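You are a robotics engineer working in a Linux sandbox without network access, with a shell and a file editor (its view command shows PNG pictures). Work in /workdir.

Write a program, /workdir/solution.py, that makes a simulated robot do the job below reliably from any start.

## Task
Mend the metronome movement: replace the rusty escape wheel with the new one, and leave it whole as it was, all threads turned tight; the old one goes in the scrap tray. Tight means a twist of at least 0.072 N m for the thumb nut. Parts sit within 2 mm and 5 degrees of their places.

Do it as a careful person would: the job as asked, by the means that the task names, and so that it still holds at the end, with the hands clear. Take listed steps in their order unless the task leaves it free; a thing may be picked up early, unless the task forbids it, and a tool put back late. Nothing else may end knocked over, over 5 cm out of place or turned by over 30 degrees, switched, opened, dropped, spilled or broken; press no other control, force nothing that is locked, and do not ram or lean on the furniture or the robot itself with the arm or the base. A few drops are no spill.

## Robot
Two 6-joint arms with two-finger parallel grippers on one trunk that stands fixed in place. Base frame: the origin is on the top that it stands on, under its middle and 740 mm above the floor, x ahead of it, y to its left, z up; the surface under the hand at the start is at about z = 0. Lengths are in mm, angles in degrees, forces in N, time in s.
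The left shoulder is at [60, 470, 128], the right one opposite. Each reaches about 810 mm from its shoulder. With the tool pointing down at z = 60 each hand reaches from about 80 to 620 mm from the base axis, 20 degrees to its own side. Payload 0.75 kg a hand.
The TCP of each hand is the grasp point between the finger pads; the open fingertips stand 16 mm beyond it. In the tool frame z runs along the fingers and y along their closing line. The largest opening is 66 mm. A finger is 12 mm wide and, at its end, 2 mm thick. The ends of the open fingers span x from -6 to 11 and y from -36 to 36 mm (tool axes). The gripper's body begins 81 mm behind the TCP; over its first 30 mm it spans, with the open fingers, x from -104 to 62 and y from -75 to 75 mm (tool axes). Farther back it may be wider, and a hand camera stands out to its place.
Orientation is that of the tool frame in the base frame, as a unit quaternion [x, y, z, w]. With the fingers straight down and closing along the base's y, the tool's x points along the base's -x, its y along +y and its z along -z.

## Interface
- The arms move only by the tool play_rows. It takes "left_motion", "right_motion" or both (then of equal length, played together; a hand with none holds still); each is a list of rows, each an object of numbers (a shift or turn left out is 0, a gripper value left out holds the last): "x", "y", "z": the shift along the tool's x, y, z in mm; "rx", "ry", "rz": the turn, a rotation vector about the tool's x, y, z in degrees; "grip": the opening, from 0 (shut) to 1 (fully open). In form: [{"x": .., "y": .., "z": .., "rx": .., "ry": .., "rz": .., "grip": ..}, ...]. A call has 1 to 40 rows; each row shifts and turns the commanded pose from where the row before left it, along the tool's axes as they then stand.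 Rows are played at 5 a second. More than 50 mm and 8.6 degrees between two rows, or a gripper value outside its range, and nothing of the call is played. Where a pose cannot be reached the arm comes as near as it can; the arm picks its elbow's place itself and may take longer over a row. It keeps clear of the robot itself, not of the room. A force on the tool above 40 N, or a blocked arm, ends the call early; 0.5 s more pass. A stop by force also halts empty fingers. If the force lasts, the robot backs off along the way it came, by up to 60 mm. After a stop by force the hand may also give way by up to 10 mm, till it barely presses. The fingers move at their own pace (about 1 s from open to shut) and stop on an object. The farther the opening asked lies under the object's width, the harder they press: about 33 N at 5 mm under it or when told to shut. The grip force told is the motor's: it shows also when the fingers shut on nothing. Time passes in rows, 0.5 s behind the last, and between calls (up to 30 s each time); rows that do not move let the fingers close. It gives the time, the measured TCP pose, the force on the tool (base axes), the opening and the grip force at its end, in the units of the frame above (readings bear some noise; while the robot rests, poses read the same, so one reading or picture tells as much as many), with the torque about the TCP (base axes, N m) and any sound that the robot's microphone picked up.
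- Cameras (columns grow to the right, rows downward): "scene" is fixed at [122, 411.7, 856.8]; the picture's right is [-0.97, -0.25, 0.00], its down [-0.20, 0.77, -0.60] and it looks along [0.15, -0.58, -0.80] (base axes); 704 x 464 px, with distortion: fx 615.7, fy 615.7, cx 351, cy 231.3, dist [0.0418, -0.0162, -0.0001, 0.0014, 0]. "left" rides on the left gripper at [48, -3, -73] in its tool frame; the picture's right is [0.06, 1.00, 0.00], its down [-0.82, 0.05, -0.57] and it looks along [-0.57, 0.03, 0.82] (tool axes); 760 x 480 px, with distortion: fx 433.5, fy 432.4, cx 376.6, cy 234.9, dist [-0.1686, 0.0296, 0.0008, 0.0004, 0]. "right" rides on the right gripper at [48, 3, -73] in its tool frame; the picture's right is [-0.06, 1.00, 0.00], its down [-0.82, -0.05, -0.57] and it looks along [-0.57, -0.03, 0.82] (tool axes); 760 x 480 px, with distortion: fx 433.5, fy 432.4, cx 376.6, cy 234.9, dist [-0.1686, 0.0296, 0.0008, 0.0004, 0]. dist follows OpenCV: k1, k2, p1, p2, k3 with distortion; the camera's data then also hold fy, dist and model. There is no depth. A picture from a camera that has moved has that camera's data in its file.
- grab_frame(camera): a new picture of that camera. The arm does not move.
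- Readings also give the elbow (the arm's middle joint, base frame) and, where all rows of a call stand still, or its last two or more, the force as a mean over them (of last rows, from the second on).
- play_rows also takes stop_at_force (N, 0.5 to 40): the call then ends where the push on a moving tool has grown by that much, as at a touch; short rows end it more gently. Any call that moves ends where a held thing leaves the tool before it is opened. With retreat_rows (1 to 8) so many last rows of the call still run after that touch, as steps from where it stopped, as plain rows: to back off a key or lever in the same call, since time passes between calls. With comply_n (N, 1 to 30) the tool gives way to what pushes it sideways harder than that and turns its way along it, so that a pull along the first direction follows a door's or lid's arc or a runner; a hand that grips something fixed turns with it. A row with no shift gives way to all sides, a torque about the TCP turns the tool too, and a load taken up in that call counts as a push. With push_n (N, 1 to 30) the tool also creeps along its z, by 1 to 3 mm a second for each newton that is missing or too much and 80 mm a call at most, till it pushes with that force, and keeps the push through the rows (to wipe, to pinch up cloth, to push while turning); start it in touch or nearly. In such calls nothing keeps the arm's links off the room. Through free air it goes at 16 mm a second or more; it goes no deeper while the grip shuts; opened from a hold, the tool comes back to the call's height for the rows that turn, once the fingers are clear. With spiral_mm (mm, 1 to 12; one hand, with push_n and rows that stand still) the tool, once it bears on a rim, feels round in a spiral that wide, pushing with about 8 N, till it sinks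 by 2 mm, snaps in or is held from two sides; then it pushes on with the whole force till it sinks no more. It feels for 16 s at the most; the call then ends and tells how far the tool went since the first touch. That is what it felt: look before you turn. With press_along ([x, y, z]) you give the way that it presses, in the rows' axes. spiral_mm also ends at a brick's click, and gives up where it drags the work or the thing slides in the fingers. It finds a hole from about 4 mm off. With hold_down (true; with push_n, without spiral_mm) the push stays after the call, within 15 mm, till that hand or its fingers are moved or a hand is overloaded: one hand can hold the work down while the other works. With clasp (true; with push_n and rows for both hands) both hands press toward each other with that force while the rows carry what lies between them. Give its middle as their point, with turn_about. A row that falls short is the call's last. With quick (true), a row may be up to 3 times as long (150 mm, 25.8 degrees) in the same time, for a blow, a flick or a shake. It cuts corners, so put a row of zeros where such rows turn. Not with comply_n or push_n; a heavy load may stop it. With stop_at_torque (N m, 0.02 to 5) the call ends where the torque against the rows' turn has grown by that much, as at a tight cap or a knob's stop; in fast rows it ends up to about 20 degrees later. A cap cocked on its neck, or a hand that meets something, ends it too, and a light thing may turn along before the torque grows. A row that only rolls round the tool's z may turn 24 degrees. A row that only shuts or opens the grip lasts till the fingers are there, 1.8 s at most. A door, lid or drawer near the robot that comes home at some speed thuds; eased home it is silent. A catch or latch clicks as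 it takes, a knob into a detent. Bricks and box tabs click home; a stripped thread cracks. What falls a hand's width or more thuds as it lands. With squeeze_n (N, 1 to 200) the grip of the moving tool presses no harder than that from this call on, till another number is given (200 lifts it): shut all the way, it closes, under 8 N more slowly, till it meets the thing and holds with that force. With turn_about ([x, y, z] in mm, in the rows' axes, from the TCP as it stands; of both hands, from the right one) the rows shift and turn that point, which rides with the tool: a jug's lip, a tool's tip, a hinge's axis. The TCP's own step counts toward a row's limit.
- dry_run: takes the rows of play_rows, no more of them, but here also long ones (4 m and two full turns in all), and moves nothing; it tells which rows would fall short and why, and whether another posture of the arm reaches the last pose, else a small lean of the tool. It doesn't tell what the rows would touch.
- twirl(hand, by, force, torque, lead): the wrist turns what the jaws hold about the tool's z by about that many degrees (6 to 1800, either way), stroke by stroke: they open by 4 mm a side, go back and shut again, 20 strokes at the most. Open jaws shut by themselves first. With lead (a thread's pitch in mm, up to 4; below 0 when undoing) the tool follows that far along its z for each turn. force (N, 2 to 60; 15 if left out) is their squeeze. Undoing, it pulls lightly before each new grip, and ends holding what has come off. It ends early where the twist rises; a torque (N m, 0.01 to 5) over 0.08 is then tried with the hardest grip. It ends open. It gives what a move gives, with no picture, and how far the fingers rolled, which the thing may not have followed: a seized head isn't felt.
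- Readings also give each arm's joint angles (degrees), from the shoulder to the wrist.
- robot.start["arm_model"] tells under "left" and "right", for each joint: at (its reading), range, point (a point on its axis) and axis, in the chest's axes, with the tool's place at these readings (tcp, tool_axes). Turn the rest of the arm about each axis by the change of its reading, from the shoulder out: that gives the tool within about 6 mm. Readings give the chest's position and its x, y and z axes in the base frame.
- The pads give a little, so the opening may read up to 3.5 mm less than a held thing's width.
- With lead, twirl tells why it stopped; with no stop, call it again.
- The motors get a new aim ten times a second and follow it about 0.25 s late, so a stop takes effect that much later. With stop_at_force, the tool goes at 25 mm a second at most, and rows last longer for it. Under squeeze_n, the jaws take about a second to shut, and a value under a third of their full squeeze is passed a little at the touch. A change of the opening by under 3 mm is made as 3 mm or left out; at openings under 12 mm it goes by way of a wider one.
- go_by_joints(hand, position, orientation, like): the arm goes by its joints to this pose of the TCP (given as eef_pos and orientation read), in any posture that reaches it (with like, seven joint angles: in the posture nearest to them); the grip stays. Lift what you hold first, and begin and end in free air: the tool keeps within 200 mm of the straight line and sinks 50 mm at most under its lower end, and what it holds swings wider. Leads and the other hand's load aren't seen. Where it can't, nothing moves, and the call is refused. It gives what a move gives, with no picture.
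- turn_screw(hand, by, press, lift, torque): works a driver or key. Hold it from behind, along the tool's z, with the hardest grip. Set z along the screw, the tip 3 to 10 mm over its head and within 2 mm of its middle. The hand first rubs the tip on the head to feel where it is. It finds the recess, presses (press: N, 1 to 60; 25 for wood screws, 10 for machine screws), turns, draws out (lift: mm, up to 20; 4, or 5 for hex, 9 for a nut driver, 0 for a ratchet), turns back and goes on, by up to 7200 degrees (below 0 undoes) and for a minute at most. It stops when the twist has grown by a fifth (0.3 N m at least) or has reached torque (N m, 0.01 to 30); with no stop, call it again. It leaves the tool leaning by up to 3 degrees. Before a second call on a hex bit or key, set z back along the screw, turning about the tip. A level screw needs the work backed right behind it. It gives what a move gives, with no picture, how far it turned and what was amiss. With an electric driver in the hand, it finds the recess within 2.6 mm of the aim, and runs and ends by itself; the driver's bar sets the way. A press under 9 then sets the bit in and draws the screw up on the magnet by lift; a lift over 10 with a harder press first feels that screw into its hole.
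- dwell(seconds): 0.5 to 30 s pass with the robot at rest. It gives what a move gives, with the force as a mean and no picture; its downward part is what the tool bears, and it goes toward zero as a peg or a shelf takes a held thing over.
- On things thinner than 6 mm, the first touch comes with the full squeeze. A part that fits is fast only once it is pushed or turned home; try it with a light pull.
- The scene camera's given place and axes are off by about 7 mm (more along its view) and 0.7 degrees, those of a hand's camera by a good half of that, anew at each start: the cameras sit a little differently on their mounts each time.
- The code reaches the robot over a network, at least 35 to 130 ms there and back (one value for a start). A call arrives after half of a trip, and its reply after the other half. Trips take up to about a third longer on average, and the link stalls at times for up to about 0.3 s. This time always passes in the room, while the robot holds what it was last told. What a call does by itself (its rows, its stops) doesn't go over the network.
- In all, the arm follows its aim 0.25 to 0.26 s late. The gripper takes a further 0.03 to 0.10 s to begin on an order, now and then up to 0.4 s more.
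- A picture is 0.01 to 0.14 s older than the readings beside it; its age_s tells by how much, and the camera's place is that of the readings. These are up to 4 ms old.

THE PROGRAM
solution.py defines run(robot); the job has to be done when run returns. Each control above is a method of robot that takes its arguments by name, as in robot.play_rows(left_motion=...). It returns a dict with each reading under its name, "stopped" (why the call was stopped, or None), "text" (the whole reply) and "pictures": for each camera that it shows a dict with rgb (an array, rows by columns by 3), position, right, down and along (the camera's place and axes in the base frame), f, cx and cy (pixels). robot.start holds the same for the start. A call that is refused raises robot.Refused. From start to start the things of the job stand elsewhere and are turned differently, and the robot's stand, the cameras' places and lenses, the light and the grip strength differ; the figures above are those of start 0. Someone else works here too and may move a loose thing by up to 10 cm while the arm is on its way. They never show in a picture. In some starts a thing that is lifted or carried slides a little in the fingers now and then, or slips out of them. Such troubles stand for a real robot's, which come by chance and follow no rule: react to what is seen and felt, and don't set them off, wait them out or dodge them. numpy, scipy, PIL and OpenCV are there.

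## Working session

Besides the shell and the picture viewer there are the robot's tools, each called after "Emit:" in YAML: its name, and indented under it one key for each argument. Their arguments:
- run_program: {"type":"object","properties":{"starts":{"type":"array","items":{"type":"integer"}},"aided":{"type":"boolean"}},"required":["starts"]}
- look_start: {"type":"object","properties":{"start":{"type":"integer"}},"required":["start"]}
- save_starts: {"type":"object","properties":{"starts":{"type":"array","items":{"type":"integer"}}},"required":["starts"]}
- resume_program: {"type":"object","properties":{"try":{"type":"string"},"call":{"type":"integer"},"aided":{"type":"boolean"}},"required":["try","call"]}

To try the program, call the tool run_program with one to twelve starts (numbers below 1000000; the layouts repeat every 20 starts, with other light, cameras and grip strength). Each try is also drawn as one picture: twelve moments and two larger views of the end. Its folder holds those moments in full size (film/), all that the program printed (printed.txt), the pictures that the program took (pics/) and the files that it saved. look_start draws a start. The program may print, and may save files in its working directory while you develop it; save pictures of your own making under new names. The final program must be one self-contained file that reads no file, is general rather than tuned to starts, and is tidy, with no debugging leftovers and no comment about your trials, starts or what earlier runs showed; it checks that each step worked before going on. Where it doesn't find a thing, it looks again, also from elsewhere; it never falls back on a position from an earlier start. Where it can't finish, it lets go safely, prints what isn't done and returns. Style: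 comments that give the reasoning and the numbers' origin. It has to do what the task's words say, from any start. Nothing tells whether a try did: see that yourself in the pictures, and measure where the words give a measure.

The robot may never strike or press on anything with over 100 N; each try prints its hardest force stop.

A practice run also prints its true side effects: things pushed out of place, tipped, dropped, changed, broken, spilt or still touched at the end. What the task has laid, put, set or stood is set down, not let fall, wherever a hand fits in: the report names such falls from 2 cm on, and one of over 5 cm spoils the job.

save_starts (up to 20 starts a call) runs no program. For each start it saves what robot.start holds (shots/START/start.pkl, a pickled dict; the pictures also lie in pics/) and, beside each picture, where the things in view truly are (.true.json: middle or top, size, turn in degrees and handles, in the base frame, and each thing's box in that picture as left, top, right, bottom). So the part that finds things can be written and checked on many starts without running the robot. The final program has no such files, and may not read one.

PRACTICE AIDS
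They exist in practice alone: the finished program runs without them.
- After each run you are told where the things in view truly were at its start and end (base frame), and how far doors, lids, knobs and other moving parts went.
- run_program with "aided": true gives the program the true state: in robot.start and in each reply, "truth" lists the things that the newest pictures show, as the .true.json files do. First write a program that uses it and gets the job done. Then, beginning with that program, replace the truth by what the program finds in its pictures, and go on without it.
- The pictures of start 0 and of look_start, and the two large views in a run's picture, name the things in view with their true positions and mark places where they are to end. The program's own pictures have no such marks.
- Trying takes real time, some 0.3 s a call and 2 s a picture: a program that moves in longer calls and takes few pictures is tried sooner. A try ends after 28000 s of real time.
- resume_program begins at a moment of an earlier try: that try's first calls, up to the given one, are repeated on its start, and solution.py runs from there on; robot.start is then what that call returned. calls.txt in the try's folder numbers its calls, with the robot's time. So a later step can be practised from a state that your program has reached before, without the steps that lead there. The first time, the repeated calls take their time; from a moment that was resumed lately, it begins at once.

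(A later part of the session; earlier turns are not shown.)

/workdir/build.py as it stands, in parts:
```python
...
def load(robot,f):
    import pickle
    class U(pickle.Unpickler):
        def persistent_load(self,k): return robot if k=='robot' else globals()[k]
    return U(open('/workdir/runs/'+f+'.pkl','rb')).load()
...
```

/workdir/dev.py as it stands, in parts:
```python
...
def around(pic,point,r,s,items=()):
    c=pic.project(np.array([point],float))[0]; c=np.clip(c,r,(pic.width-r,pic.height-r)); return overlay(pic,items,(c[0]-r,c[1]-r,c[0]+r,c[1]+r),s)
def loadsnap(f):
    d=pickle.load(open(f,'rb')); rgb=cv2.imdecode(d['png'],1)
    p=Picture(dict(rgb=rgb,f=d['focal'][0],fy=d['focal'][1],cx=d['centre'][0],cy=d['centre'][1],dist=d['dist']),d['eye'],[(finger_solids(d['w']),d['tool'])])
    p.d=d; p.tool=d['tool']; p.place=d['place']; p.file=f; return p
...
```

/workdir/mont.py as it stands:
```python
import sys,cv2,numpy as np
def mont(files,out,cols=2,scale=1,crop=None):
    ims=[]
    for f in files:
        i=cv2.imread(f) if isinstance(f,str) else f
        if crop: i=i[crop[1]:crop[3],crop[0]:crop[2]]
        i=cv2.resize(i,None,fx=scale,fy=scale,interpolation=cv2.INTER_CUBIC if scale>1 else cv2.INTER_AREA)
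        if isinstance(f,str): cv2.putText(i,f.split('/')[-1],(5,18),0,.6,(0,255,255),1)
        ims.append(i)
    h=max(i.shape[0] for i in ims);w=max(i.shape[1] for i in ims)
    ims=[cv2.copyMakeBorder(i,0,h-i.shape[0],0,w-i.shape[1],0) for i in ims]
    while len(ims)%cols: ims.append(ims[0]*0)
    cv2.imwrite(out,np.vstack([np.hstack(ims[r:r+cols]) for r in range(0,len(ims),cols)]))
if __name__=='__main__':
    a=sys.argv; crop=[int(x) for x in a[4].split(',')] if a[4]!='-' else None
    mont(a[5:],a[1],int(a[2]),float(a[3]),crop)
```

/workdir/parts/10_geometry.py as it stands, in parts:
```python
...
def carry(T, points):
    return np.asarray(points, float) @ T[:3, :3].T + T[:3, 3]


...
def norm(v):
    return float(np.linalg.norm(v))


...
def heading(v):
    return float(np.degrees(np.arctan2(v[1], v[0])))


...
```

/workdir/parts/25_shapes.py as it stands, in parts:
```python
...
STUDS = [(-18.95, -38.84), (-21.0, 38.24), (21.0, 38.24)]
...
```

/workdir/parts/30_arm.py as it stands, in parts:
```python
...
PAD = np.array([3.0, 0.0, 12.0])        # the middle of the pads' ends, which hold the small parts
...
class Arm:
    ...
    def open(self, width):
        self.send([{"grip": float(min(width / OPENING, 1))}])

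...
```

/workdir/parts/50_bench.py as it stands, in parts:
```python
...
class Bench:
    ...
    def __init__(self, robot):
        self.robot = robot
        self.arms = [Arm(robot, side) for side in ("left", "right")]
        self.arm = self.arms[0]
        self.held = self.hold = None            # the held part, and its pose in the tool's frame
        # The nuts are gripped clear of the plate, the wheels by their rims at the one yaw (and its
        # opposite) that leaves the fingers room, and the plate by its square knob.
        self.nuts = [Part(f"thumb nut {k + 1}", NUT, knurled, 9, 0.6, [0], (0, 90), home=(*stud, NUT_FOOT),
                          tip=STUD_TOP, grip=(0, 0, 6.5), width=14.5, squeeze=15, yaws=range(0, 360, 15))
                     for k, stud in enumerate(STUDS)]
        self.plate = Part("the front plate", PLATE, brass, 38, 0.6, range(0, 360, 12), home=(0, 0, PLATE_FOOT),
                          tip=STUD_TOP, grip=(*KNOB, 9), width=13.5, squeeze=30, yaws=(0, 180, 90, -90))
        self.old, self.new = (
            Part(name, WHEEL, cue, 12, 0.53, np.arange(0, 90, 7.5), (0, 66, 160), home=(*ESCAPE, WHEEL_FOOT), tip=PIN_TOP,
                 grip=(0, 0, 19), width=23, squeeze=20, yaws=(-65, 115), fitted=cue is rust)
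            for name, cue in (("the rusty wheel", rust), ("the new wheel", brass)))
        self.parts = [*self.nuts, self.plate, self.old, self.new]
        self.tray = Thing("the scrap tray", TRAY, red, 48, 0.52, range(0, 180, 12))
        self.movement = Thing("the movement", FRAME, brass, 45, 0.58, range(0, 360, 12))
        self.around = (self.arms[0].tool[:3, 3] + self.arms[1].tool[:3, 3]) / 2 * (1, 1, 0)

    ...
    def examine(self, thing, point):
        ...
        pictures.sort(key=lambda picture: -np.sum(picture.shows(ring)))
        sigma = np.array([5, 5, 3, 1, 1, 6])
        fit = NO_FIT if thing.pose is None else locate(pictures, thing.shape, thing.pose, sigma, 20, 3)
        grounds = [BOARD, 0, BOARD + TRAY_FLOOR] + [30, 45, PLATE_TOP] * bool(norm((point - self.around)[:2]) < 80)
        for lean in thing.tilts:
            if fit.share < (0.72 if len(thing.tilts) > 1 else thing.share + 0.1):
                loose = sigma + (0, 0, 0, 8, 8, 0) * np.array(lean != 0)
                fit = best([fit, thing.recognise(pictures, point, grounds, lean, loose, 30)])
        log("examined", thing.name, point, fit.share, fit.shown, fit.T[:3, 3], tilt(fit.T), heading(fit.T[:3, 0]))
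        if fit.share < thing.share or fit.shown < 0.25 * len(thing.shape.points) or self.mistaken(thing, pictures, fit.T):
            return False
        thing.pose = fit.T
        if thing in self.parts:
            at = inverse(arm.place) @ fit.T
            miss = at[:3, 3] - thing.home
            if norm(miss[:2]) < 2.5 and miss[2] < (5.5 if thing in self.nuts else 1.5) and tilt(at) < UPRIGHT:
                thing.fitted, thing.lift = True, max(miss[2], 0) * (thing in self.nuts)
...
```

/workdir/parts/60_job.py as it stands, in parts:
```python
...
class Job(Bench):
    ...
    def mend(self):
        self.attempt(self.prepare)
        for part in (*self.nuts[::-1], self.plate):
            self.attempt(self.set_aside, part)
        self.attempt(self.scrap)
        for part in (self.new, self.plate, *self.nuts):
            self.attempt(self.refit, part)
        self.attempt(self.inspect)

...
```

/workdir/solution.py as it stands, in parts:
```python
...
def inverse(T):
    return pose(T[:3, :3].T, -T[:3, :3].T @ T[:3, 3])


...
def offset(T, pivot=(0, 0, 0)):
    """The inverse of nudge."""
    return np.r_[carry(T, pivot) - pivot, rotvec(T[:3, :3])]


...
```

Emit:
run_program:
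  starts: [4,20,26,30]

```text
start 4: the program ran to its end; ended at 1882 s after 883 calls; force stops 1, the hardest at 40 N; side effects: none; picture: runs/028_start4/film.png
truly, at the start (base frame, mm): spring barrel middle [300.0, 90.0, 45.0], turned -90.0 degrees; new wheel middle [260.0, -23.0, 25.0], turned -144.0 degrees; front plate middle [300.0, 70.0, 66.0], turned -90.0 degrees; thumb nut middle [279.0, 108.0, 66.0], turned -90.0 degrees; thumb nut middle [321.0, 108.0, 66.0], turned -90.0 degrees; thumb nut middle [281.0, 31.0, 66.0], turned -90.0 degrees; rusty escape wheel middle [304.0, 51.0, 45.0], turned -90.0 degrees; scrap tray top [380.0, -65.0, 17.0], turned -90.0 degrees; scrap tray middle [380.0, -65.0, 23.0], turned -90.0 degrees; metronome case middle [388.0, -192.0, 58.0], turned 0.0 degrees; movement frame middle [300.0, 70.0, 41.0], turned -90.0 degrees; metronome workboard middle [335.0, 70.0, 13.0], turned -90.0 degrees; metronome leaflet middle [611.0, 29.0, 133.0], turned -93.0 degrees
truly, at the end (base frame, mm): spring barrel middle [300.0, 89.0, 45.0], turned -90.0 degrees; front plate middle [300.0, 69.0, 66.0], turned -90.0 degrees; thumb nut middle [279.0, 107.0, 66.0], turned 107.0 degrees; thumb nut middle [321.0, 107.0, 66.0], turned -31.0 degrees; thumb nut middle [281.0, 30.0, 66.0], turned 4.0 degrees; rusty escape wheel middle [403.0, -103.0, 29.0], turned -121.0 degrees; scrap tray top [379.0, -69.0, 17.0], turned -90.0 degrees; metronome case middle [388.0, -192.0, 58.0], turned 0.0 degrees; teal t-shirt middle [308.0, -581.0, 32.0], its own corners (two of the hem, then the upper outer ends) [[229.0, -585.0, 1.0], [301.0, -577.0, 1.0], [358.0, -679.0, 1.0], [253.0, -504.0, 1.0]], the middle of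 its top edge [392.0, -603.0, 5.0], 20% lying open; movement frame middle [300.0, 69.0, 41.0], turned -90.0 degrees; scrap tray middle [379.0, -69.0, 23.0], turned -90.0 degrees; metronome workboard middle [335.0, 70.0, 13.0], turned -90.0 degrees
Trying again: a move was refused: row 1 steps farther than a row can; nothing moved.
Trying again: the rusty wheel is not where it was.
Trying again: the rusty wheel is not where it was.
Trying again: stopped in row 1 (right hand): the force on the tool passed its limit at 40 N (the readings are from after the stop); the commanded pose is now the measured one.
The movement is mended.

start 20: the program ran to its end; ended at 1657 s after 843 calls; force stops 0; side effects: none; picture: runs/028_start20/film.png
truly, at the start (base frame, mm): spring barrel middle [300.0, -10.0, 45.0], turned -90.0 degrees; centre wheel middle [294.0, -33.0, 45.0], turned -90.0 degrees; new wheel middle [181.0, -59.0, 12.0], turned -10.0 degrees; front plate middle [300.0, -30.0, 66.0], turned -90.0 degrees; thumb nut middle [279.0, 8.0, 66.0], turned -90.0 degrees; thumb nut middle [321.0, 8.0, 66.0], turned -90.0 degrees; thumb nut middle [281.0, -69.0, 66.0], turned -90.0 degrees; rusty escape wheel middle [304.0, -49.0, 45.0], turned -90.0 degrees; scrap tray top [380.0, -165.0, 17.0], turned -90.0 degrees; metronome case middle [387.0, -292.0, 58.0], turned 0.0 degrees; movement frame middle [300.0, -30.0, 41.0], turned -90.0 degrees; scrap tray middle [380.0, -165.0, 23.0], turned -90.0 degrees; metronome workboard middle [335.0, -30.0, 13.0], turned -90.0 degrees; metronome leaflet middle [613.0, -16.0, 133.0], turned -89.0 degrees
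truly, at the end (base frame, mm): spring barrel middle [304.0, -6.0, 45.0], turned -95.0 degrees; centre wheel middle [296.0, -28.0, 45.0], turned -95.0 degrees; new wheel middle [305.0, -45.0, 45.0], turned 176.0 degrees; front plate middle [302.0, -26.0, 66.0], turned -95.0 degrees; thumb nut middle [285.0, 14.0, 66.0], turned 14.0 degrees; thumb nut middle [327.0, 10.0, 66.0], turned -81.0 degrees; thumb nut middle [280.0, -62.0, 66.0], turned 69.0 degrees; rusty escape wheel middle [374.0, -164.0, 29.0], turned -84.0 degrees; scrap tray top [380.0, -165.0, 17.0], turned -90.0 degrees; metronome case middle [388.0, -292.0, 58.0], turned 0.0 degrees; scrap tray middle [380.0, -165.0, 23.0], turned -90.0 degrees; movement frame middle [303.0, -25.0, 41.0], turned -95.0 degrees; metronome workboard middle [335.0, -30.0, 13.0], turned -90.0 degrees; teal t-shirt middle [308.0, -681.0, 32.0], its own corners (two of the hem, then the upper outer ends) [[229.0, -685.0, 1.0], [301.0, -677.0, 1.0], [357.0, -779.0, 1.0], [253.0, -604.0, 1.0]], the middle of its top edge [392.0, -703.0, 5.0], 20% lying open
Trying again: stopped in row 12 (right hand): the held thing left the tool; the commanded pose is now the measured one.
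The movement is mended.

start 26: the program ran to its end; ended at 1542 s after 772 calls; force stops 0; side effects: none; picture: runs/028_start26/film.png
truly, at the start (base frame, mm): spring barrel middle [300.0, 90.0, 45.0], turned -90.0 degrees; centre wheel middle [294.0, 67.0, 45.0], turned -90.0 degrees; new wheel middle [173.0, -85.0, 8.0], turned -16.0 degrees; front plate middle [300.0, 70.0, 66.0], turned -90.0 degrees; thumb nut middle [279.0, 108.0, 66.0], turned -90.0 degrees; thumb nut middle [321.0, 108.0, 66.0], turned -90.0 degrees; thumb nut middle [281.0, 31.0, 66.0], turned -90.0 degrees; rusty escape wheel middle [304.0, 51.0, 45.0], turned -90.0 degrees; scrap tray top [380.0, -65.0, 17.0], turned -90.0 degrees; metronome case middle [387.0, -192.0, 58.0], turned 0.0 degrees; scrap tray middle [380.0, -65.0, 23.0], turned -90.0 degrees; movement frame middle [300.0, 70.0, 41.0], turned -90.0 degrees; metronome workboard middle [335.0, 70.0, 13.0], turned -90.0 degrees; metronome leaflet middle [607.0, 10.0, 133.0], turned -93.0 degrees
truly, at the end (base frame, mm): spring barrel middle [300.0, 89.0, 45.0], turned -91.0 degrees; centre wheel middle [294.0, 66.0, 45.0], turned -91.0 degrees; front plate middle [300.0, 68.0, 66.0], turned -91.0 degrees; thumb nut middle [279.0, 108.0, 66.0], turned 91.0 degrees; thumb nut middle [321.0, 107.0, 66.0], turned -11.0 degrees; thumb nut middle [281.0, 31.0, 66.0], turned -10.0 degrees; rusty escape wheel middle [367.0, -43.0, 29.0], turned -93.0 degrees; scrap tray top [380.0, -65.0, 17.0], turned -90.0 degrees; metronome case middle [388.0, -192.0, 58.0], turned 0.0 degrees; teal t-shirt middle [308.0, -581.0, 32.0], its own corners (two of the hem, then the upper outer ends) [[229.0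, -585.0, 1.0], [301.0, -577.0, 1.0], [357.0, -679.0, 1.0], [253.0, -504.0, 1.0]], the middle of its top edge [392.0, -603.0, 5.0], 20% lying open; movement frame middle [300.0, 69.0, 41.0], turned -91.0 degrees; metronome workboard middle [335.0, 70.0, 13.0], turned -90.0 degrees; scrap tray middle [380.0, -65.0, 23.0], turned -90.0 degrees
The movement is mended.

start 30: the program ran to its end; ended at 2291 s after 1140 calls; force stops 0; side effects: none; picture: runs/028_start30/film.png
truly, at the start (base frame, mm): spring barrel middle [300.0, 40.0, 45.0], turned -90.0 degrees; centre wheel middle [294.0, 17.0, 45.0], turned -90.0 degrees; new wheel middle [241.0, -146.0, 25.0], turned -86.0 degrees; front plate middle [300.0, 20.0, 66.0], turned -90.0 degrees; thumb nut middle [279.0, 58.0, 66.0], turned -90.0 degrees; thumb nut middle [321.0, 58.0, 66.0], turned -90.0 degrees; thumb nut middle [281.0, -19.0, 66.0], turned -90.0 degrees; rusty escape wheel middle [304.0, 1.0, 45.0], turned -90.0 degrees; scrap tray top [405.0, 55.0, 17.0], turned -96.0 degrees; metronome case middle [388.0, -242.0, 58.0], turned 0.0 degrees; movement frame middle [300.0, 20.0, 41.0], turned -90.0 degrees; scrap tray middle [405.0, 55.0, 23.0], turned -96.0 degrees; metronome workboard middle [335.0, 20.0, 13.0], turned -90.0 degrees; metronome leaflet middle [604.0, 59.0, 133.0], turned -92.0 degrees
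truly, at the end (base frame, mm): spring barrel middle [307.0, 27.0, 45.0], turned -98.0 degrees; centre wheel middle [297.0, 5.0, 45.0], turned -98.0 degrees; new wheel middle [305.0, -12.0, 45.0], turned 173.0 degrees; front plate middle [303.0, 6.0, 66.0], turned -98.0 degrees; thumb nut middle [288.0, 48.0, 66.0], turned 114.0 degrees; thumb nut middle [330.0, 42.0, 66.0], turned -28.0 degrees; thumb nut middle [280.0, -29.0, 66.0], turned 4.0 degrees; rusty escape wheel middle [412.0, 56.0, 25.0], turned -138.0 degrees; scrap tray top [405.0, 55.0, 17.0], turned -96.0 degrees; metronome case middle [388.0, -242.0, 58.0], turned 0.0 degrees; scrap tray middle [405.0, 55.0, 23.0], turned -96.0 degrees; teal t-shirt middle [308.0, -631.0, 32.0], its own corners (two of the hem, then the upper outer ends) [[229.0, -635.0, 1.0], [301.0, -627.0, 1.0], [358.0, -729.0, 1.0], [253.0, -554.0, 1.0]], the middle of its top edge [392.0, -653.0, 5.0], 20% lying open; movement frame middle [304.0, 7.0, 41.0], turned -98.0 degrees; metronome workboard middle [335.0, 20.0, 13.0], turned -90.0 degrees; white plug middle [295.0, 671.0, 6.0], turned 165.0 degrees; white plug middle [255.0, 671.0, 6.0], turned 121.0 degrees
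Trying again: stopped in row 4 (left hand): the held thing left the tool; the commanded pose is now the measured one.
Trying again: the hand cannot get at the rusty wheel.
Trying again: the hand cannot get at the rusty wheel.
Trying again: the hand cannot get at the rusty wheel.
The movement is mended.
```

```bash
cd /workdir; ./sm 028 2300 | sed 's/set_aside/sa/g; s/stopped in row//; s/; the commanded pose is now the measured one//g'; cat > v.py <<'E'
from dev import *
for r in ('028_start20','028_start30'):
    last=None; out=[]
    for f in sorted(glob.glob(f'runs/{r}/s[0-9]*_m.pkl')):
        d=pickle.load(open(f,'rb')); v=np.r_[d['place'][:2,3],heading(d['place'][:3,0])]
        if last is None or np.abs(v-last).max()>1.5: out.append(f"{f[-9:-6]}{d['side'][0]}{np.round(v,1).tolist()}"); last=v
    print(r,' '.join(out))
E
python v.py
```

```text
== runs/028_start20/
prepare 1@0;sa n3 1@112;sa n2 1@299;TROUBLE  12 (right hand): the held thing left the tool;sa n2 2@426;sa n1 1@542;sa pl 1@716;scrap 1@766;refit new 1@834;hover new [0.06 0.28 2.18];rest new [-0.24 -0.4 -0.06];refit pl 1@914;hover pl [0.25 0.46 2.42];rest pl [-0.53 -0.02 0.11];refit n1 1@1000;hover n1 [-0.1 0.02 2.87];rest n1 [-0.08 -0.11 4.64];refit n2 1@1190;hover n2 [0.34 0.02 1.54];rest n2 [-0.45 -0.07 3.62];refit n3 1@1384;hover n3 [ 0.19 -0.27 2.8 ];blocked [-0.47 -0.23 -2.62];hover n3 [0.36 0.31 1.98];rest n3 [0.65 0.55 4.12];inspect 1@1609;leave 1@1646;

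== runs/028_start26/
prepare 1@0;sa n3 1@74;sa n2 1@242;sa n1 1@385;sa pl 1@539;scrap 1@585;refit new 1@669;hover new [0.72 0.05 1.91];rest new [-0.2 -0.13 -0.33];refit pl 1@829;hover pl [-0.06 0.42 0.32];rest pl [ 0.16 -0.35 -0.26];refit n1 1@930;hover n1 [-0.01 -0.08 1.97];rest n1 [-0.42 0.38 4.46];refit n2 1@1105;hover n2 [ 0.22 -0.03 1.12];rest n2 [-0.1 0.36 3.85];refit n3 1@1296;hover n3 [-0.09 -0.15 2.85];rest n3 [-0.43 1.14 3.26];inspect 1@1489;leave 1@1528;

== runs/028_start30/
prepare 1@0;sa n3 1@85;sa n2 1@258;sa n1 1@413;sa pl 1@618;scrap 1@662;refit new 1@740;hover new [0.41 0.08 1.72];rest new [-0.07 0.09 0.02];refit pl 1@869;hover pl [0.15 0.21 1.45];rest pl [ 0.59 0.16 -0.05];refit n1 1@1014;hover n1 [ 0.41 -0.39 1.88];rest n1 [ 0.07 -0.32 3.42];refit n2 1@1217;hover n2 [0.62 0.14 1.96];rest n2 [ 0.55 -0.53 3.98];refit n3 1@1428;hover n3 [-0.29 -0.15 2.23];rest n3 [-0.35 0.45 3.57];TROUBLE  4 (left hand): the held thing left the tool;refit n3 2@1655;inspect 1@1681;TROUBLE the hand cannot get at the rusty wheel;inspect 2@1735;TROUBLE the hand cannot get at the rusty wheel;inspect 3@1989;TROUBLE the hand cannot get at the rusty wheel;inspect 4@2240;leave 1@2278;

== runs/028_start4/
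prepare 1@0;sa n3 1@70;sa n2 1@240;sa n1 1@386;sa pl 1@544;scrap 1@590;TROUBLE a move was refused: row 1 steps farther than a row can; nothing moved;scrap 2@650;TROUBLE the rusty wheel is not where it was;scrap 3@841;refit new 1@903;hover new [ 0.02 -0.41 1.75];rest new [-0.39 0.84 0.23];refit pl 1@1009;hover pl [ 0.47 -0.21 2.53];rest pl [0.63 0.42 0.1 ];refit n1 1@1088;hover n1 [ 0.02 -0.15 1.98];rest n1 [-0.25 0.03 3.71];refit n2 1@1257;hover n2 [ 0.52 -0.34 1.67];rest n2 [-0.3 0.48 3.23];refit n3 1@1451;hover n3 [ 0.03 -0.32 2.1 ];rest n3 [-0.16 -0.58 4.11];inspect 1@1628;TROUBLE the rusty wheel is not where it was;inspect 2@1739;TROUBLE  1 (right hand): the force on the tool passed its limit at 40 N (the readings are from after the stop);inspect 3@1831;leave 1@1871;

028_start20 002l[289.3, -39.0, -1.0] 008r[302.8, -35.8, 3.5] 009r[311.3, -38.4, -1.0] 050r[312.8, -31.4, -5.3] 163r[312.9, -33.1, -5.8]
028_start30 002l[312.0, 26.9, 1.0] 003l[311.2, 23.2, -0.6] 085r[305.0, 12.5, 2.9] 086r[314.0, 9.3, -2.2] 089r[314.1, 11.0, -2.1] 101l[310.8, 22.8, -0.8] 128l[309.1, 22.7, -1.0] 157l[311.7, 17.2, -3.7] 158l[314.7, 9.8, -7.5] 197r[318.2, -2.7, -9.1] 212l[316.3, 8.7, -7.7] 243r[318.8, -2.3, -9.0] 258l[316.0, 8.7, -7.7]
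```

```bash
cd /workdir && python -c "
import cv2
im=cv2.imread('runs/028_start30/film.png'); cv2.imwrite('v.png',im[600:,:])"
```

```text
(no output)
```

View /workdir/v.png

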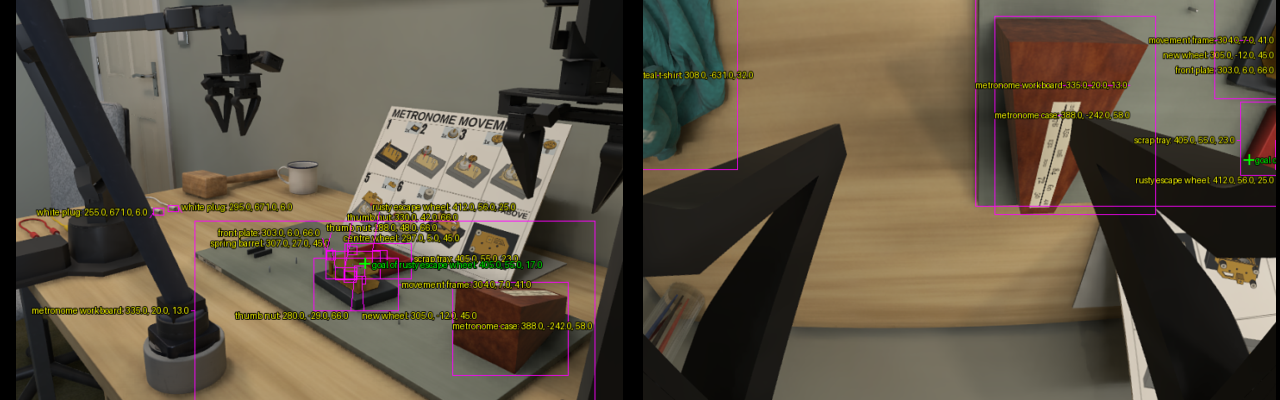

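```bash
cd /workdir && f(){ grep -vE "^settle|^roomiest|CHECKP|^hold|^sink" runs/028_start$1/log.txt | sed -E 's/thumb nut /n/; s/ +/ /g; s/sigma \[[^]]*\]//; s/the commanded.*//'; }; f 20 | awk '/STEP set_aside n2 1/{f=1} /snap 51/{f=0} f' | grep -E "^(gauge|turn)" | cut -c1-60 | tail -8;  f 20 | awk '/snap 47/{f=1} /snap 51/{f=0} f' | grep -v "^play.* 3 t" | cut -c1-130; echo; f 30 | awk '/snap 155/{f=1} /snap 160/{f=0} f' | grep -E "^(gauge|turn|sight)" | cut -c1-130;  f 30 | grep -B9 "^TROUBLE stopped" | cut -c1-130
```

```text
turn n2 -162.997 162.921 False w 13.4 14.6 [0.17, -0.15, -0.
gauge n2 0.651 68 [-0.53 0.12 3.36 -0. -0. 0. ]
turn n2 -162.984 162.605 False w 13.4 14.4 [-0.03, 0.12, -0.
gauge n2 0.684 68 [-0.01 -0. 3.98 0. 0. 0. ]
turn n2 -162.991 162.495 False w 13.4 14.1 [-0.15, 0.07, 0.0
gauge n2 0.677 68 [-0.52 0.12 3.55 0. -0. 0. ]
gauge n2 0.729 68 [-0.08 0. 3.39 0. 0. 0. ]
turn n2 -163.093 161.909 False w 14.1 14.2 [0.16, -0.01, -0.
snap 47 m
sight 0.863 450  moved [-0.27 0.19 -0.05 0.06 0.03 0. ] play [0.06 0.12 0.06]
gauge n2 0.684 68 [-0.01 -0. 3.98 0. 0. 0. ]
play right 1 t 398.9 pos [290.13 -2.98 81.6 ] w 13.9 
play right 17 t 402.9 pos [289.56 -1.11 83.13] w 13.4 
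turn n2 -162.991 162.495 False w 13.4 14.1 [-0.15, 0.07, 0.0]
play right 1 t 404.4 pos [289.64 -1.04 84.32] w 22.5 
play right 17 t 408.3 pos [290.89 -2.85 84.84] w 22.5 
snap 48 m
sight 0.869 452  moved [ 0.27 -0.18 0.26 0.08 -0.02 -0.08] play [0.06 0.13 0.06]
gauge n2 0.677 68 [-0.52 0.12 3.55 0. -0. 0. ]
play right 1 t 423.4 pos [290.56 -1.88 83.29] w 13.4 
play right 17 t 426.7 pos [298.82 -4.04 82.81] w 0.0 ['stopped in row 12 (right hand): the held thing left the tool; 
TROUBLE stopped in row 12 (right hand): the held thing left the tool; 
STEP set_aside n2 2 t 426.7
play right 1 t 427.7 pos [298.81 -3.96 82.9 ] w 10.1 
play right 6 t 429.4 pos [297.15 -3.88 124.74] w 10.1 
play right 40 t 438.1 pos [292.84 -2.24 124.7 ] w 23.1 
play right 20 t 442.8 pos [290.84 -1.69 122.56] w 23.1 
play right 5 t 444.4 pos [291.16 -2.41 105.34] w 23.1 
snap 49 m
sight 0.787 483  moved [ 1.18 7.21 -0.04 0.21 0.1 -4.03] play [0.06 0.14 0.06]
gauge n2 0.729 68 [-0.08 0. 3.39 0. 0. 0. ]
play right 7 t 446.9 pos [295.24 6.02 90.68] w 23.1 
snap 50 m
sight 0.845 543  moved [ 0.2 -0.19 0.65 0.06 -0.02 0.08] play [0.06 0.14 0.06]
play right 7 t 449.4 pos [295.45 5.39 81.99] w 23.1 
play right 1 t 450.6 pos [294.48 5.42 81.14] w 13.4 
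play right 17 t 454.6 pos [292.81 6.77 81.77] w 14.1 
turn n2 -163.093 161.909 False w 14.1 14.2 [0.16, -0.01, -0.15]
play right 1 t 455.6 pos [292.83 6.78 81.78] w 22.1 
play right 17 t 459.5 pos [294.73 5.44 81.91] w 22.1 

sight 0.78 280  moved [ 0.33 -0.16 0.03 0.01 0.02 -0.11] play [-0.74 -0.37 -0.07]
gauge n3 0.713 68 [ 0.04 0.01 0.24 -0. -0. -0. ]
turn n3 162.335 -119.511 True w 13.0 30.4 [0.04, -0.05, -0.15]
sight 0.734 237  moved [ 2.3 -4.82 0.04 -0.01 0.28 -2.93] play [-0.74 -0.37 -0.06]
gauge n3 0.608 65 [-0.03 -0.05 -0.51 -0. -0. -0. ]
sight 0.804 234  moved [ 3.44 -7.17 0.13 0.04 0.01 -3.83] play [-0.76 -0.36 -0.07]
gauge n3 0.757 68 [-0.02 -0.02 -0.34 -0. 0. -0. ]
sight 0.75 368  moved [ 0.19 -0.49 0.02 0.27 -0.03 -0.06] play [-0.77 -0.37 -0.07]
sight 0.764 304  moved [-0.14 -0.22 -0.06 0.21 0.11 -0.09] play [-0.77 -0.41 -0.07]
gauge n3 0.645 68 [-0. 0.01 -0.01 -0. -0. -0. ]
turn n3 162.909 141.107 True w 13.0 30.3 [-0.09, -0.22, -0.16]
play left 3 t 1645.2 pos [331.77 54.83 77.99] w 23.1 
play left 3 t 1646.3 pos [331.77 54.83 77.99] w 23.1 
play left 3 t 1647.6 pos [332.14 54.9 78.06] w 23.1 
play left 3 t 1648.7 pos [331.97 55.16 77.65] w 23.1 
play left 3 t 1649.9 pos [331.83 55.61 77.64] w 23.1 
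play left 3 t 1651.1 pos [332.16 55.53 77.8 ] w 23.1 
play left 3 t 1652.3 pos [333.18 56.3 77.9 ] w 23.1 
play left 1 t 1653.4 pos [335.01 57.78 78.1 ] w 12.1 
play left 40 t 1655.3 pos [339.16 62.12 77.96] w 0.0 ['stopped in row 4 (left hand): the held thing left the tool; 
TROUBLE stopped in row 4 (left hand): the held thing left the tool; 
```

```bash
cd /workdir && awk '/snap 156/{f=1} /snap 158/{f=0} f' runs/028_start30/log.txt | grep -E "^(play|settle|snap)" | sed -E 's/play left //; s/ +/ /g; s/pos //; s/\[.stopped.*//' | tr '\n' ';'; echo; awk '/snap 48/{f=1} /snap 49/{f=0} f' runs/028_start20/log.txt | grep -E "^(play|settle|snap)" | sed -E 's/play right //; s/ +/ /g; s/pos //; s/\[.stopped.*//; s/w 22.5//' | head -16 | tr '\n' ';'; echo; cat > v.py <<'E'
import solution as s, numpy as np
np.set_printoptions(precision=2,suppress=True)
for f in ('028_start30/ck_refit_2_1','028_start30/ck_refit_2_2','028_start20/ck_set_aside_1_1','028_start20/ck_set_aside_1_2'):
    import sys; sys.modules['__main__'].__dict__.update({k:v for k,v in vars(s).items() if not k.startswith('__')})
    j=s.load(None,f); a=j.arm; print(f,a.friction.middle,a.friction.band,np.sqrt(a.friction.cov[:,0,0]),a.q)
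    if f[-1]=='2': print(s.offset(s.inverse(a.reading)@a.command))
E
python v.py
```

```text
snap 156 m;3 t 1635.8 [331.35 54. 80.58] w 23.5 ;3 t 1637.0 [331.99 53.24 81.18] w 23.1 ;3 t 1638.2 [332.14 53.01 80.29] w 23.1 ;3 t 1639.3 [331.56 54.49 80.42] w 23.1 ;3 t 1640.5 [331.61 54.58 80.12] w 23.1 ;3 t 1641.7 [331.74 54.64 77.58] w 23.1 ;3 t 1642.8 [331.66 54.82 77.8 ] w 23.1 ;3 t 1644.0 [331.55 55.15 77.96] w 23.1 ;3 t 1645.2 [331.77 54.83 77.99] w 23.1 ;3 t 1646.3 [331.77 54.83 77.99] w 23.1 ;3 t 1647.6 [332.14 54.9 78.06] w 23.1 ;3 t 1648.7 [331.97 55.16 77.65] w 23.1 ;3 t 1649.9 [331.83 55.61 77.64] w 23.1 ;3 t 1651.1 [332.16 55.53 77.8 ] w 23.1 ;3 t 1652.3 [333.18 56.3 77.9 ] w 23.1 ;settle 15 [ 1.22 0.63 0.08 0.34 -0.26 -0.64];1 t 1653.4 [335.01 57.78 78.1 ] w 12.1 ;40 t 1655.3 [339.16 62.12 77.96] w 0.0 ;1 t 1656.7 [338.85 62.11 78.07] w 9.9 ;6 t 1658.5 [339.52 61.92 120.93] w 9.9 ;8 t 1660.7 [334.08 55.64 122.34] w 23.1 ;5 t 1662.4 [333.99 56.58 102.67] w 23.1 ;snap 157 m;7 t 1664.7 [340.21 47.72 86.55] w 23.1 ;settle 0 [-0.47 0.08 -0.39 -0.15 0.07 0.07];
snap 48 m;3 t 409.9 [291.04 -2.4 86.29]  ;3 t 411.1 [291.13 -2.28 85.04]  ;3 t 412.2 [290.98 -1.99 84.05]  ;3 t 413.4 [291.51 -1.74 86.29]  ;3 t 414.6 [291.42 -2.36 83.28]  ;3 t 415.8 [291.34 -2.52 83.66]  ;3 t 417.0 [291.37 -2.02 84.57]  ;3 t 418.3 [291.14 -2.31 83.86]  ;3 t 419.7 [291.16 -2.1 83.59]  ;3 t 420.9 [291.25 -2.2 83.5 ]  ;3 t 422.1 [291.15 -2.52 83.1 ]  ;settle 11 [-0.49 -0.24 -1.06 -0.17 -0.12 0.32];1 t 423.4 [290.56 -1.88 83.29] w 13.4 ;17 t 426.7 [298.82 -4.04 82.81] w 0.0 ;1 t 427.7 [298.81 -3.96 82.9 ] w 10.1 ;
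028_start30/ck_refit_2_1 [-0.    0.07 -0.05  0.01 -0.05 -0.78] [0.17 0.79 0.31 0.15 0.18 0.23] [0.4  0.41 0.42 0.41 0.41 0.42] [ 60.39  24.29  84.59   2.    72.2  159.51]
028_start30/ck_refit_2_2 [ 0.02 -0.09 -0.22  0.09  0.08 -1.07] [0.18 0.79 0.32 0.16 0.18 0.23] [0.4  0.42 0.42 0.41 0.41 0.41] [ 55.44  30.05  74.88   1.9   76.41 146.09]
[0. 0. 0. 0. 0. 0.]
028_start20/ck_set_aside_1_1 [-0.1  -0.85  0.47  0.71 -0.14 -0.56] [0.13 0.79 0.32 0.18 0.27 0.24] [0.06 0.1  0.13 0.08 0.11 0.13] [ 67.84  26.01  87.19   3.33  67.99 -15.89]
028_start20/ck_set_aside_1_2 [-0.06 -0.69 -0.02  0.69  0.09 -0.24] [0.13 0.78 0.33 0.16 0.27 0.22] [0.4  0.41 0.41 0.41 0.41 0.41] [ 62.62  36.    63.92   4.5   79.72 -64.81]
[0. 0. 0. 0. 0. 0.]
```

```bash
cd /workdir && awk '/snap 154/{f=1} /snap 156/{f=0} f' runs/028_start30/log.txt | grep -E "^(play|settle|snap|turn)" | sed -E 's/play left //; s/ +/ /g; s/pos //; s/; the comm.*//' | tr '\n' ';'; echo; for s in 4 20 26 30; do echo "== $s"; grep -E "^turn.*(True|w [0-9.]+ (2[0-9]|3[0-9]))" runs/028_start$s/log.txt | awk '$5>0{printf "n%s %d %s g%s %s; ",$4,$5-$6,$7,$10,$13}'; echo; done; cat > v.py <<'E'
from dev import *
S=lambda r,n: loadsnap(glob.glob('runs/%s/s%03d_*'%(r,n))[0])
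r=[]
for run,n in (('028_start30',155),('028_start30',156),('028_start20',47),('028_start20',48)):
    p=S(run,n); r.append(cv2.resize(around(p,carry(p.tool,(3,0,16)),110,2),(330,330)))
cv2.imwrite('v.png',np.hstack(r))
E
python v.py
```

```text
snap 154 m;settle 0 [-0.69 -0.09 0.03 0.05 -0.18 -0.31];1 t 1586.0 [330.02 62.58 79.36] w 13.4 ;40 t 1595.0 [329.18 58.42 78.86] w 13.0 ;17 t 1599.0 [328.88 62.47 78.7 ] w 13.0 ;turn thumb nut 3 163.001 -163.072 False w 13.0 29.9 [-0.19, -0.15, 0.01];1 t 1600.7 [328.59 62.35 78.62] w 23.1 ;17 t 1604.7 [330.34 62.58 79.97] w 23.1 ;snap 155 m;3 t 1606.3 [331.55 61.13 79.7 ] w 23.1 ;3 t 1607.5 [330.06 62.63 77.38] w 23.1 ;3 t 1608.6 [331.27 63.68 77.35] w 23.1 ;3 t 1609.8 [330.92 64.4 77.86] w 23.1 ;3 t 1611.0 [330.99 64.21 78.15] w 23.1 ;3 t 1612.1 [330.43 64.4 78.13] w 23.1 ;3 t 1613.3 [330.49 64.11 78.16] w 23.1 ;3 t 1614.5 [330.48 64.03 78.16] w 23.1 ;settle 8 [-0.17 -1.23 0.6 -0.27 -0.15 0.46];1 t 1615.4 [329.93 63.69 78.24] w 13.4 ;40 t 1625.2 [329.15 58.06 77.57] w 13.2 ;17 t 1628.8 [327.76 60.08 77.63] w 13.0 ['stopped in row 10 (left hand): the torque grew by the amount asked;turn thumb nut 3 162.335 -119.511 True w 13.0 30.4 [0.04, -0.05, -0.15];1 t 1629.8 [327.49 59.87 77.64] w 23.1 ;15 t 1633.4 [339.6 73.24 76.95] w 23.1 ;
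== 4
n1 297 True g24.0 -0.07]; n1 29 True g23.2 -0.13]; n2 325 False g23.1 0.02]; n2 289 True g26.1 -0.12]; n2 29 True g23.9 -0.09]; n3 325 False g23.6 0.06]; n3 292 True g25.6 -0.05]; n3 30 True g23.5 0.01]; 
== 20
n1 326 False g24.8 0.02]; n1 303 True g26.2 -0.07]; n1 41 True g23.8 -0.04]; n1 3 True g25.9 -0.12]; n2 326 False g24.2 0.06]; n2 324 False g25.4 0.04]; n2 313 True g25.8 -0.07]; n2 4 True g26.6 -0.15]; n3 326 False g25.2 0.01]; n3 325 False g24.7 0.04]; n3 141 True g26.1 -0.08]; n3 6 True g27.6 -0.11]; 
== 26
n1 307 True g24.5 -0.1]; n1 3 True g26.9 -0.04]; n2 325 False g25.3 -0.03]; n2 298 True g25.4 -0.09]; n2 33 True g24.3 -0.11]; n3 325 False g24.4 0.0]; n3 312 True g24.1 -0.01]; n3 51 True g28.2 0.0]; n3 5 True g27.3 -0.03]; 
== 30
n1 325 False g30.3 0.02]; n1 325 False g29.8 0.02]; n1 324 False g30.4 0.07]; n1 20 True g29.6 -0.12]; n2 325 False g30.5 0.04]; n2 311 True g29.3 -0.19]; n2 4 True g29.9 -0.2]; n3 325 False g29.7 0.08]; n3 326 False g29.9 0.01]; n3 281 True g30.4 -0.15]; n3 21 True g30.3 -0.16]; 
```

View /workdir/v.png

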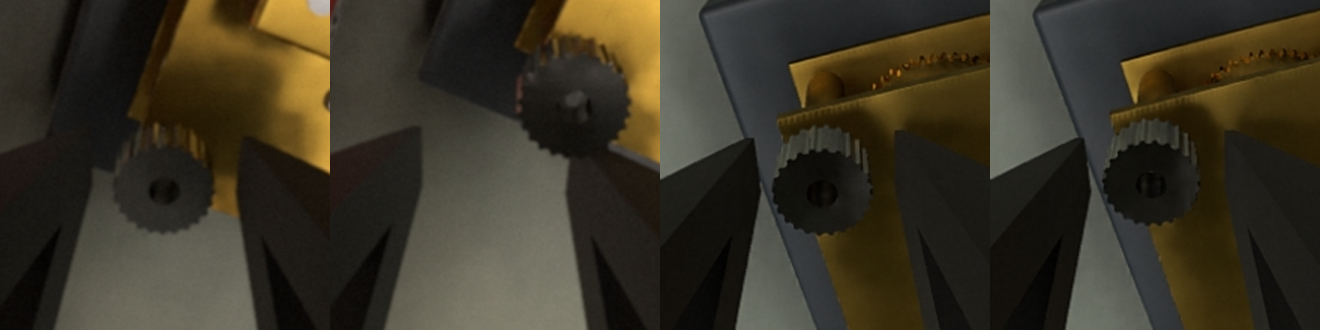

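```bash
cd /workdir && cat > v.py <<'E'
from dev import *
out=[]
for f in sorted(glob.glob('runs/02[78]_*/s[0-9]*_m.pkl')):
    d=pickle.load(open(f,'rb'))
    if d['held'] or abs(abs(d['q'][5])-163)>4 or d['tool'][2,3]>85.5 or d['w']>24: continue
    p=carry(inverse(d['place']),carry(d['tool'],PAD))[:2]; e=min((p-s for s in STUDS),key=norm)
    out.append((norm(e),f[5:-6],e.round(1),d['q'].round(1)))
v=np.array([o[0] for o in out]); print(len(v),np.percentile(v,[50,75,90,95,99]))
for o in sorted(out,key=lambda o:-o[0])[:6]: print(*o)
E
python v.py; grep -nE " 16(2[5-9]|3[0-6])\.[0-9] " runs/028_start30/calls.txt | cut -c1-250; grep -c . runs/028_start30/log.txt; grep -h "^play" runs/028_*/log.txt | grep -oE "\[['\"].*" | sed -E 's/[0-9]+/N/g' | cut -c1-170 | sort | uniq -c
```

```text
202 [0.77 1.09 1.51 2.15 2.94]
14.265691973892643 028_start30/s156 [ 9.3 10.8] [ 55.1  28.7  77.3   0.7  75.9 162.4]
3.705460431842091 028_start30/s142 [ 2.7 -2.6] [ 60.3  24.5  83.    2.2  73.2 163. ]
2.9390939628203943 028_start30/s127 [2.8 0.9] [ 64.2  39.   59.    1.5  83.2 162.6]
2.7132700132457566 027_start4/s035 [ 0.9 -2.6] [  57.8   18.    93.9    0.5   70.7 -162.7]
2.5350665938718118 028_start4/s163 [1.9 1.6] [ 57.3  18.4  94.    0.2  71.  162.7]
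2.4036007211247896 028_start20/s133 [-2.3 -0.6] [  60.5   23.5   86.3    3.8   70.3 -163.3]
859:859 1625.2 s play_rows
860:860 1628.8 s play_rows
861:861 1629.8 s play_rows
862:862 1633.4 s play_rows
863:863 1633.5 s grab_frame
864:864 1635.8 s play_rows
1658
      2 ['left hand out of reach, approached as far as the arm can: row N (row N: the arm is stretched; short by N.N mm and N.N degrees)']
      1 ['stopped in row N (left hand): the held thing left the tool; the commanded pose is now the measured one']
     18 ['stopped in row N (left hand): the torque grew by the amount asked; the commanded pose is now the measured one']
      1 ['stopped in row N (right hand): the held thing left the tool; the commanded pose is now the measured one']
      7 ['stopped in row N (right hand): the torque grew by the amount asked; the commanded pose is now the measured one']
      1 ['stops so far: N, the hardest at N N', 'stopped in row N (right hand): the force on the tool passed its limit at N N (the readings are from after the stop); the commande
     16 ['stops so far: N, the hardest at N N']
```

```bash
cd /workdir && f(){ grep -E "^(examined|colours|pick|TROUBLE|STEP|tray|spot|snap.*examine)" runs/028_start$1/log.txt | sed -E 's/the rusty wheel/old/; s/the scrap tray/tray/; s/ +/ /g; s/examined //; s/\.([0-9])[0-9]+ /.\1 /g; s/snap ([0-9]+) examine/#\1/'; }; f 4 | awk '/STEP scrap 1/{f=1} /STEP refit/{f=0} /STEP inspect 1/{f=1} f' | cut -c1-110 | tr '\n' ';'; echo; echo; f 30 | awk '/STEP scrap 1/{f=1} /STEP refit/{f=0} /STEP inspect 1/{f=1} /STEP inspect 2/{f=0} f' | cut -c1-110 | tr '\n' ';'; echo; grep -B4 "TROUBLE a move was" runs/028_start4/log.txt | cut -c1-150
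```

```text
STEP scrap 1 t 590.0;#70;#71;tray [388.3 -63.2 32.74] 0.7 660 [388.9 -64.3 12.01] 0.6 89.759;tray 0.6 178 [-0.2 0.4 0.1 0.1 -0.0 0.12];TROUBLE a move was refused: row 1 steps farther than a row can; nothing moved;STEP scrap 2 t 650.8;#77;#78;tray [388.5 -64.4 32.17] 0.7 613 [388.1 -63.2 11.7 ] 0.9 89.634;#79;#80;old [379.0 -46.7 51.49] 0.4 589 [406.4 -91.9 9.64] 0.0 52.112;#82;#83;old [ 312. -160. 13.] 0.5 582 [ 334.4 -129.7 11.53] 70.6 -11.768;colours 0.2 0.0;#84;#85;old [ 331.3 -149.0 18.42] 0.5 583 [ 315.1 -122.5 21.29] 67.3 -15.898;colours 0.3 0.0;#92;#93;old [ 309.7 -147.4 29.29] 0.0 0 [0. 0. 0.] 0.0 0.0;#95;#96;old [ 456. -154. 13.] 0.4 581 [ 411.7 -112.6 18.66] 75.0 79.939;#97;#98;old [ 308. -228. 13.] 0.4 686 [ 273.9 -272.2 0.18] 76.7 165.537;#99;#100;old [ 332. -126. 13.] 0.6 323 [332.6 -97.4 15.73] 84.0 87.378;colours 0.0 0.0;pick old 0.2 228 [ 0.7 0.0 0.0 0.0 -0.0 -0.58];TROUBLE old is not where it was;STEP scrap 3 t 841.9;#102;#103;tray [387.1 -70.4 31.69] 0.6 650 [387.8 -70.6 11.59] 0.6 88.736;#104;#105;old [353.3 -97.4 17.9 ] 0.5 505 [ 381.5 -141.5 18.99] 75.2 164.227;#107;#108;old [ 434. -222. 13.] 0.3 646 [ 404.5 -252.8 23.23] 71.2 175.315;#109;#110;old [ 404. -158. 13.] 0.5 391 [332.6 -85.8 19.06] 83.9 86.075;colours 0.0 0.0;STEP inspect 1 t 1628.6;#182;#183;tray [388.5 -63.4 31.59] 0.6 647 [388.6 -63.3 12.48] 0.4 89.969;#184;#185;old [354.4 -79.6 21.25] 0.8 216 [ 382.0 -105.3 2.83] 61.4 -9.389;colours 0.0 0.0;#186;#187;old [ 382.1 -123.5 12.78] 0.6 453 [ 397.4 -100.4 14.54] 69.1 -21.964;colours 0.0 0.0;#191;#192;old [ 395.0 -127.4 21.93] 0.5 560 [ 407.7 -104.6 2.09] 0.2 60.772;colours 0.6 0.0;pick old 0.4 274 [-0.7 -0.1 -0.0 -0.0 -0. 2.06];pick old 0.3 284 [ 3.7 -1.5 0.0 0.0 0.0 -0.13];TROUBLE old is not where it was;STEP inspect 2 t 1739.0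;#199;#200;tray [387.4 -70.5 32.48] 0.6 658 [390.8 -71.2 11.79] 0.7 90.08;#201;#202;old [ 407.4 -105.4 22.85] 0.8 401 [418.1 -75.4 7.85] 79.4 85.882;colours 0.0 0.0;#203;#204;old [438.6 -75.5 11.65] 0.5 580 [ 411.3 -107.6 39.37] 165.9 -120.145;colours 0.5 0.0;pick old 0.6 279 [ 0.7 -0.5 -0.1 0.0 0.0 0.23];pick old 0.6 278 [ 0.7 0.2 -0.2 0.0 0. 0.28];TROUBLE stopped in row 1 (right hand): the force on the tool passed its limit at 40 N (the readings are from a;STEP inspect 3 t 1831.7;#211;#212;tray [390.6 -71.4 31.79] 0.6 646 [388.5 -76.4 12.41] 3.0 89.065;#213;#214;old [ 415.0 -106.2 19.33] 0.5 541 [ 408.7 -113.2 38.97] 165.8 -120.481;colours 0.5 0.0;STEP leave 1 t 1871.1;

STEP scrap 1 t 662.4;#73;#74;tray [416.1 59.6 31.42] 0.6 656 [414.3 62.0 16.55] 3.1 84.199;tray 0.5 159 [ 0.4 0.5 -0.7 0.2 0.1 0.73];#80;#81;old [411.8 63.7 43.04] 0.7 517 [415.0 68.8 19.19] 67.8 -40.109;colours 0.6 0.0;STEP inspect 1 t 1681.5;#164;#165;tray [414.1 61.4 35.82] 0.6 660 [414.4 61.1 15.08] 2.1 84.441;#166;#167;old [427.8 54.3 27.01] 0.8 357 [445.2 82. 6.29] 77.3 59.638;colours 0.0 0.0;#168;#169;old [465.4 79.8 10.86] 0.5 516 [437.5 57.1 19.94] 69.9 -6.997;colours 0.0 0.0;TROUBLE the hand cannot get at old;
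sink 6.736 0.0 -11.051
play left 1 t 649.2 pos [375.91 -49.57  68.94] w 31.3 
play left 8 t 650.0 pos [375.9  -49.65  68.94] w 31.3 ['left hand out of reach, approached as far as the arm can: row 1 (row 1: the arm is stretched; 
play left 7 t 650.8 pos [375.3  -48.66  56.04] w 31.3 ['left hand out of reach, approached as far as the arm can: row 1 (row 1: the arm is stretched; 
TROUBLE a move was refused: row 1 steps farther than a row can; nothing moved
```

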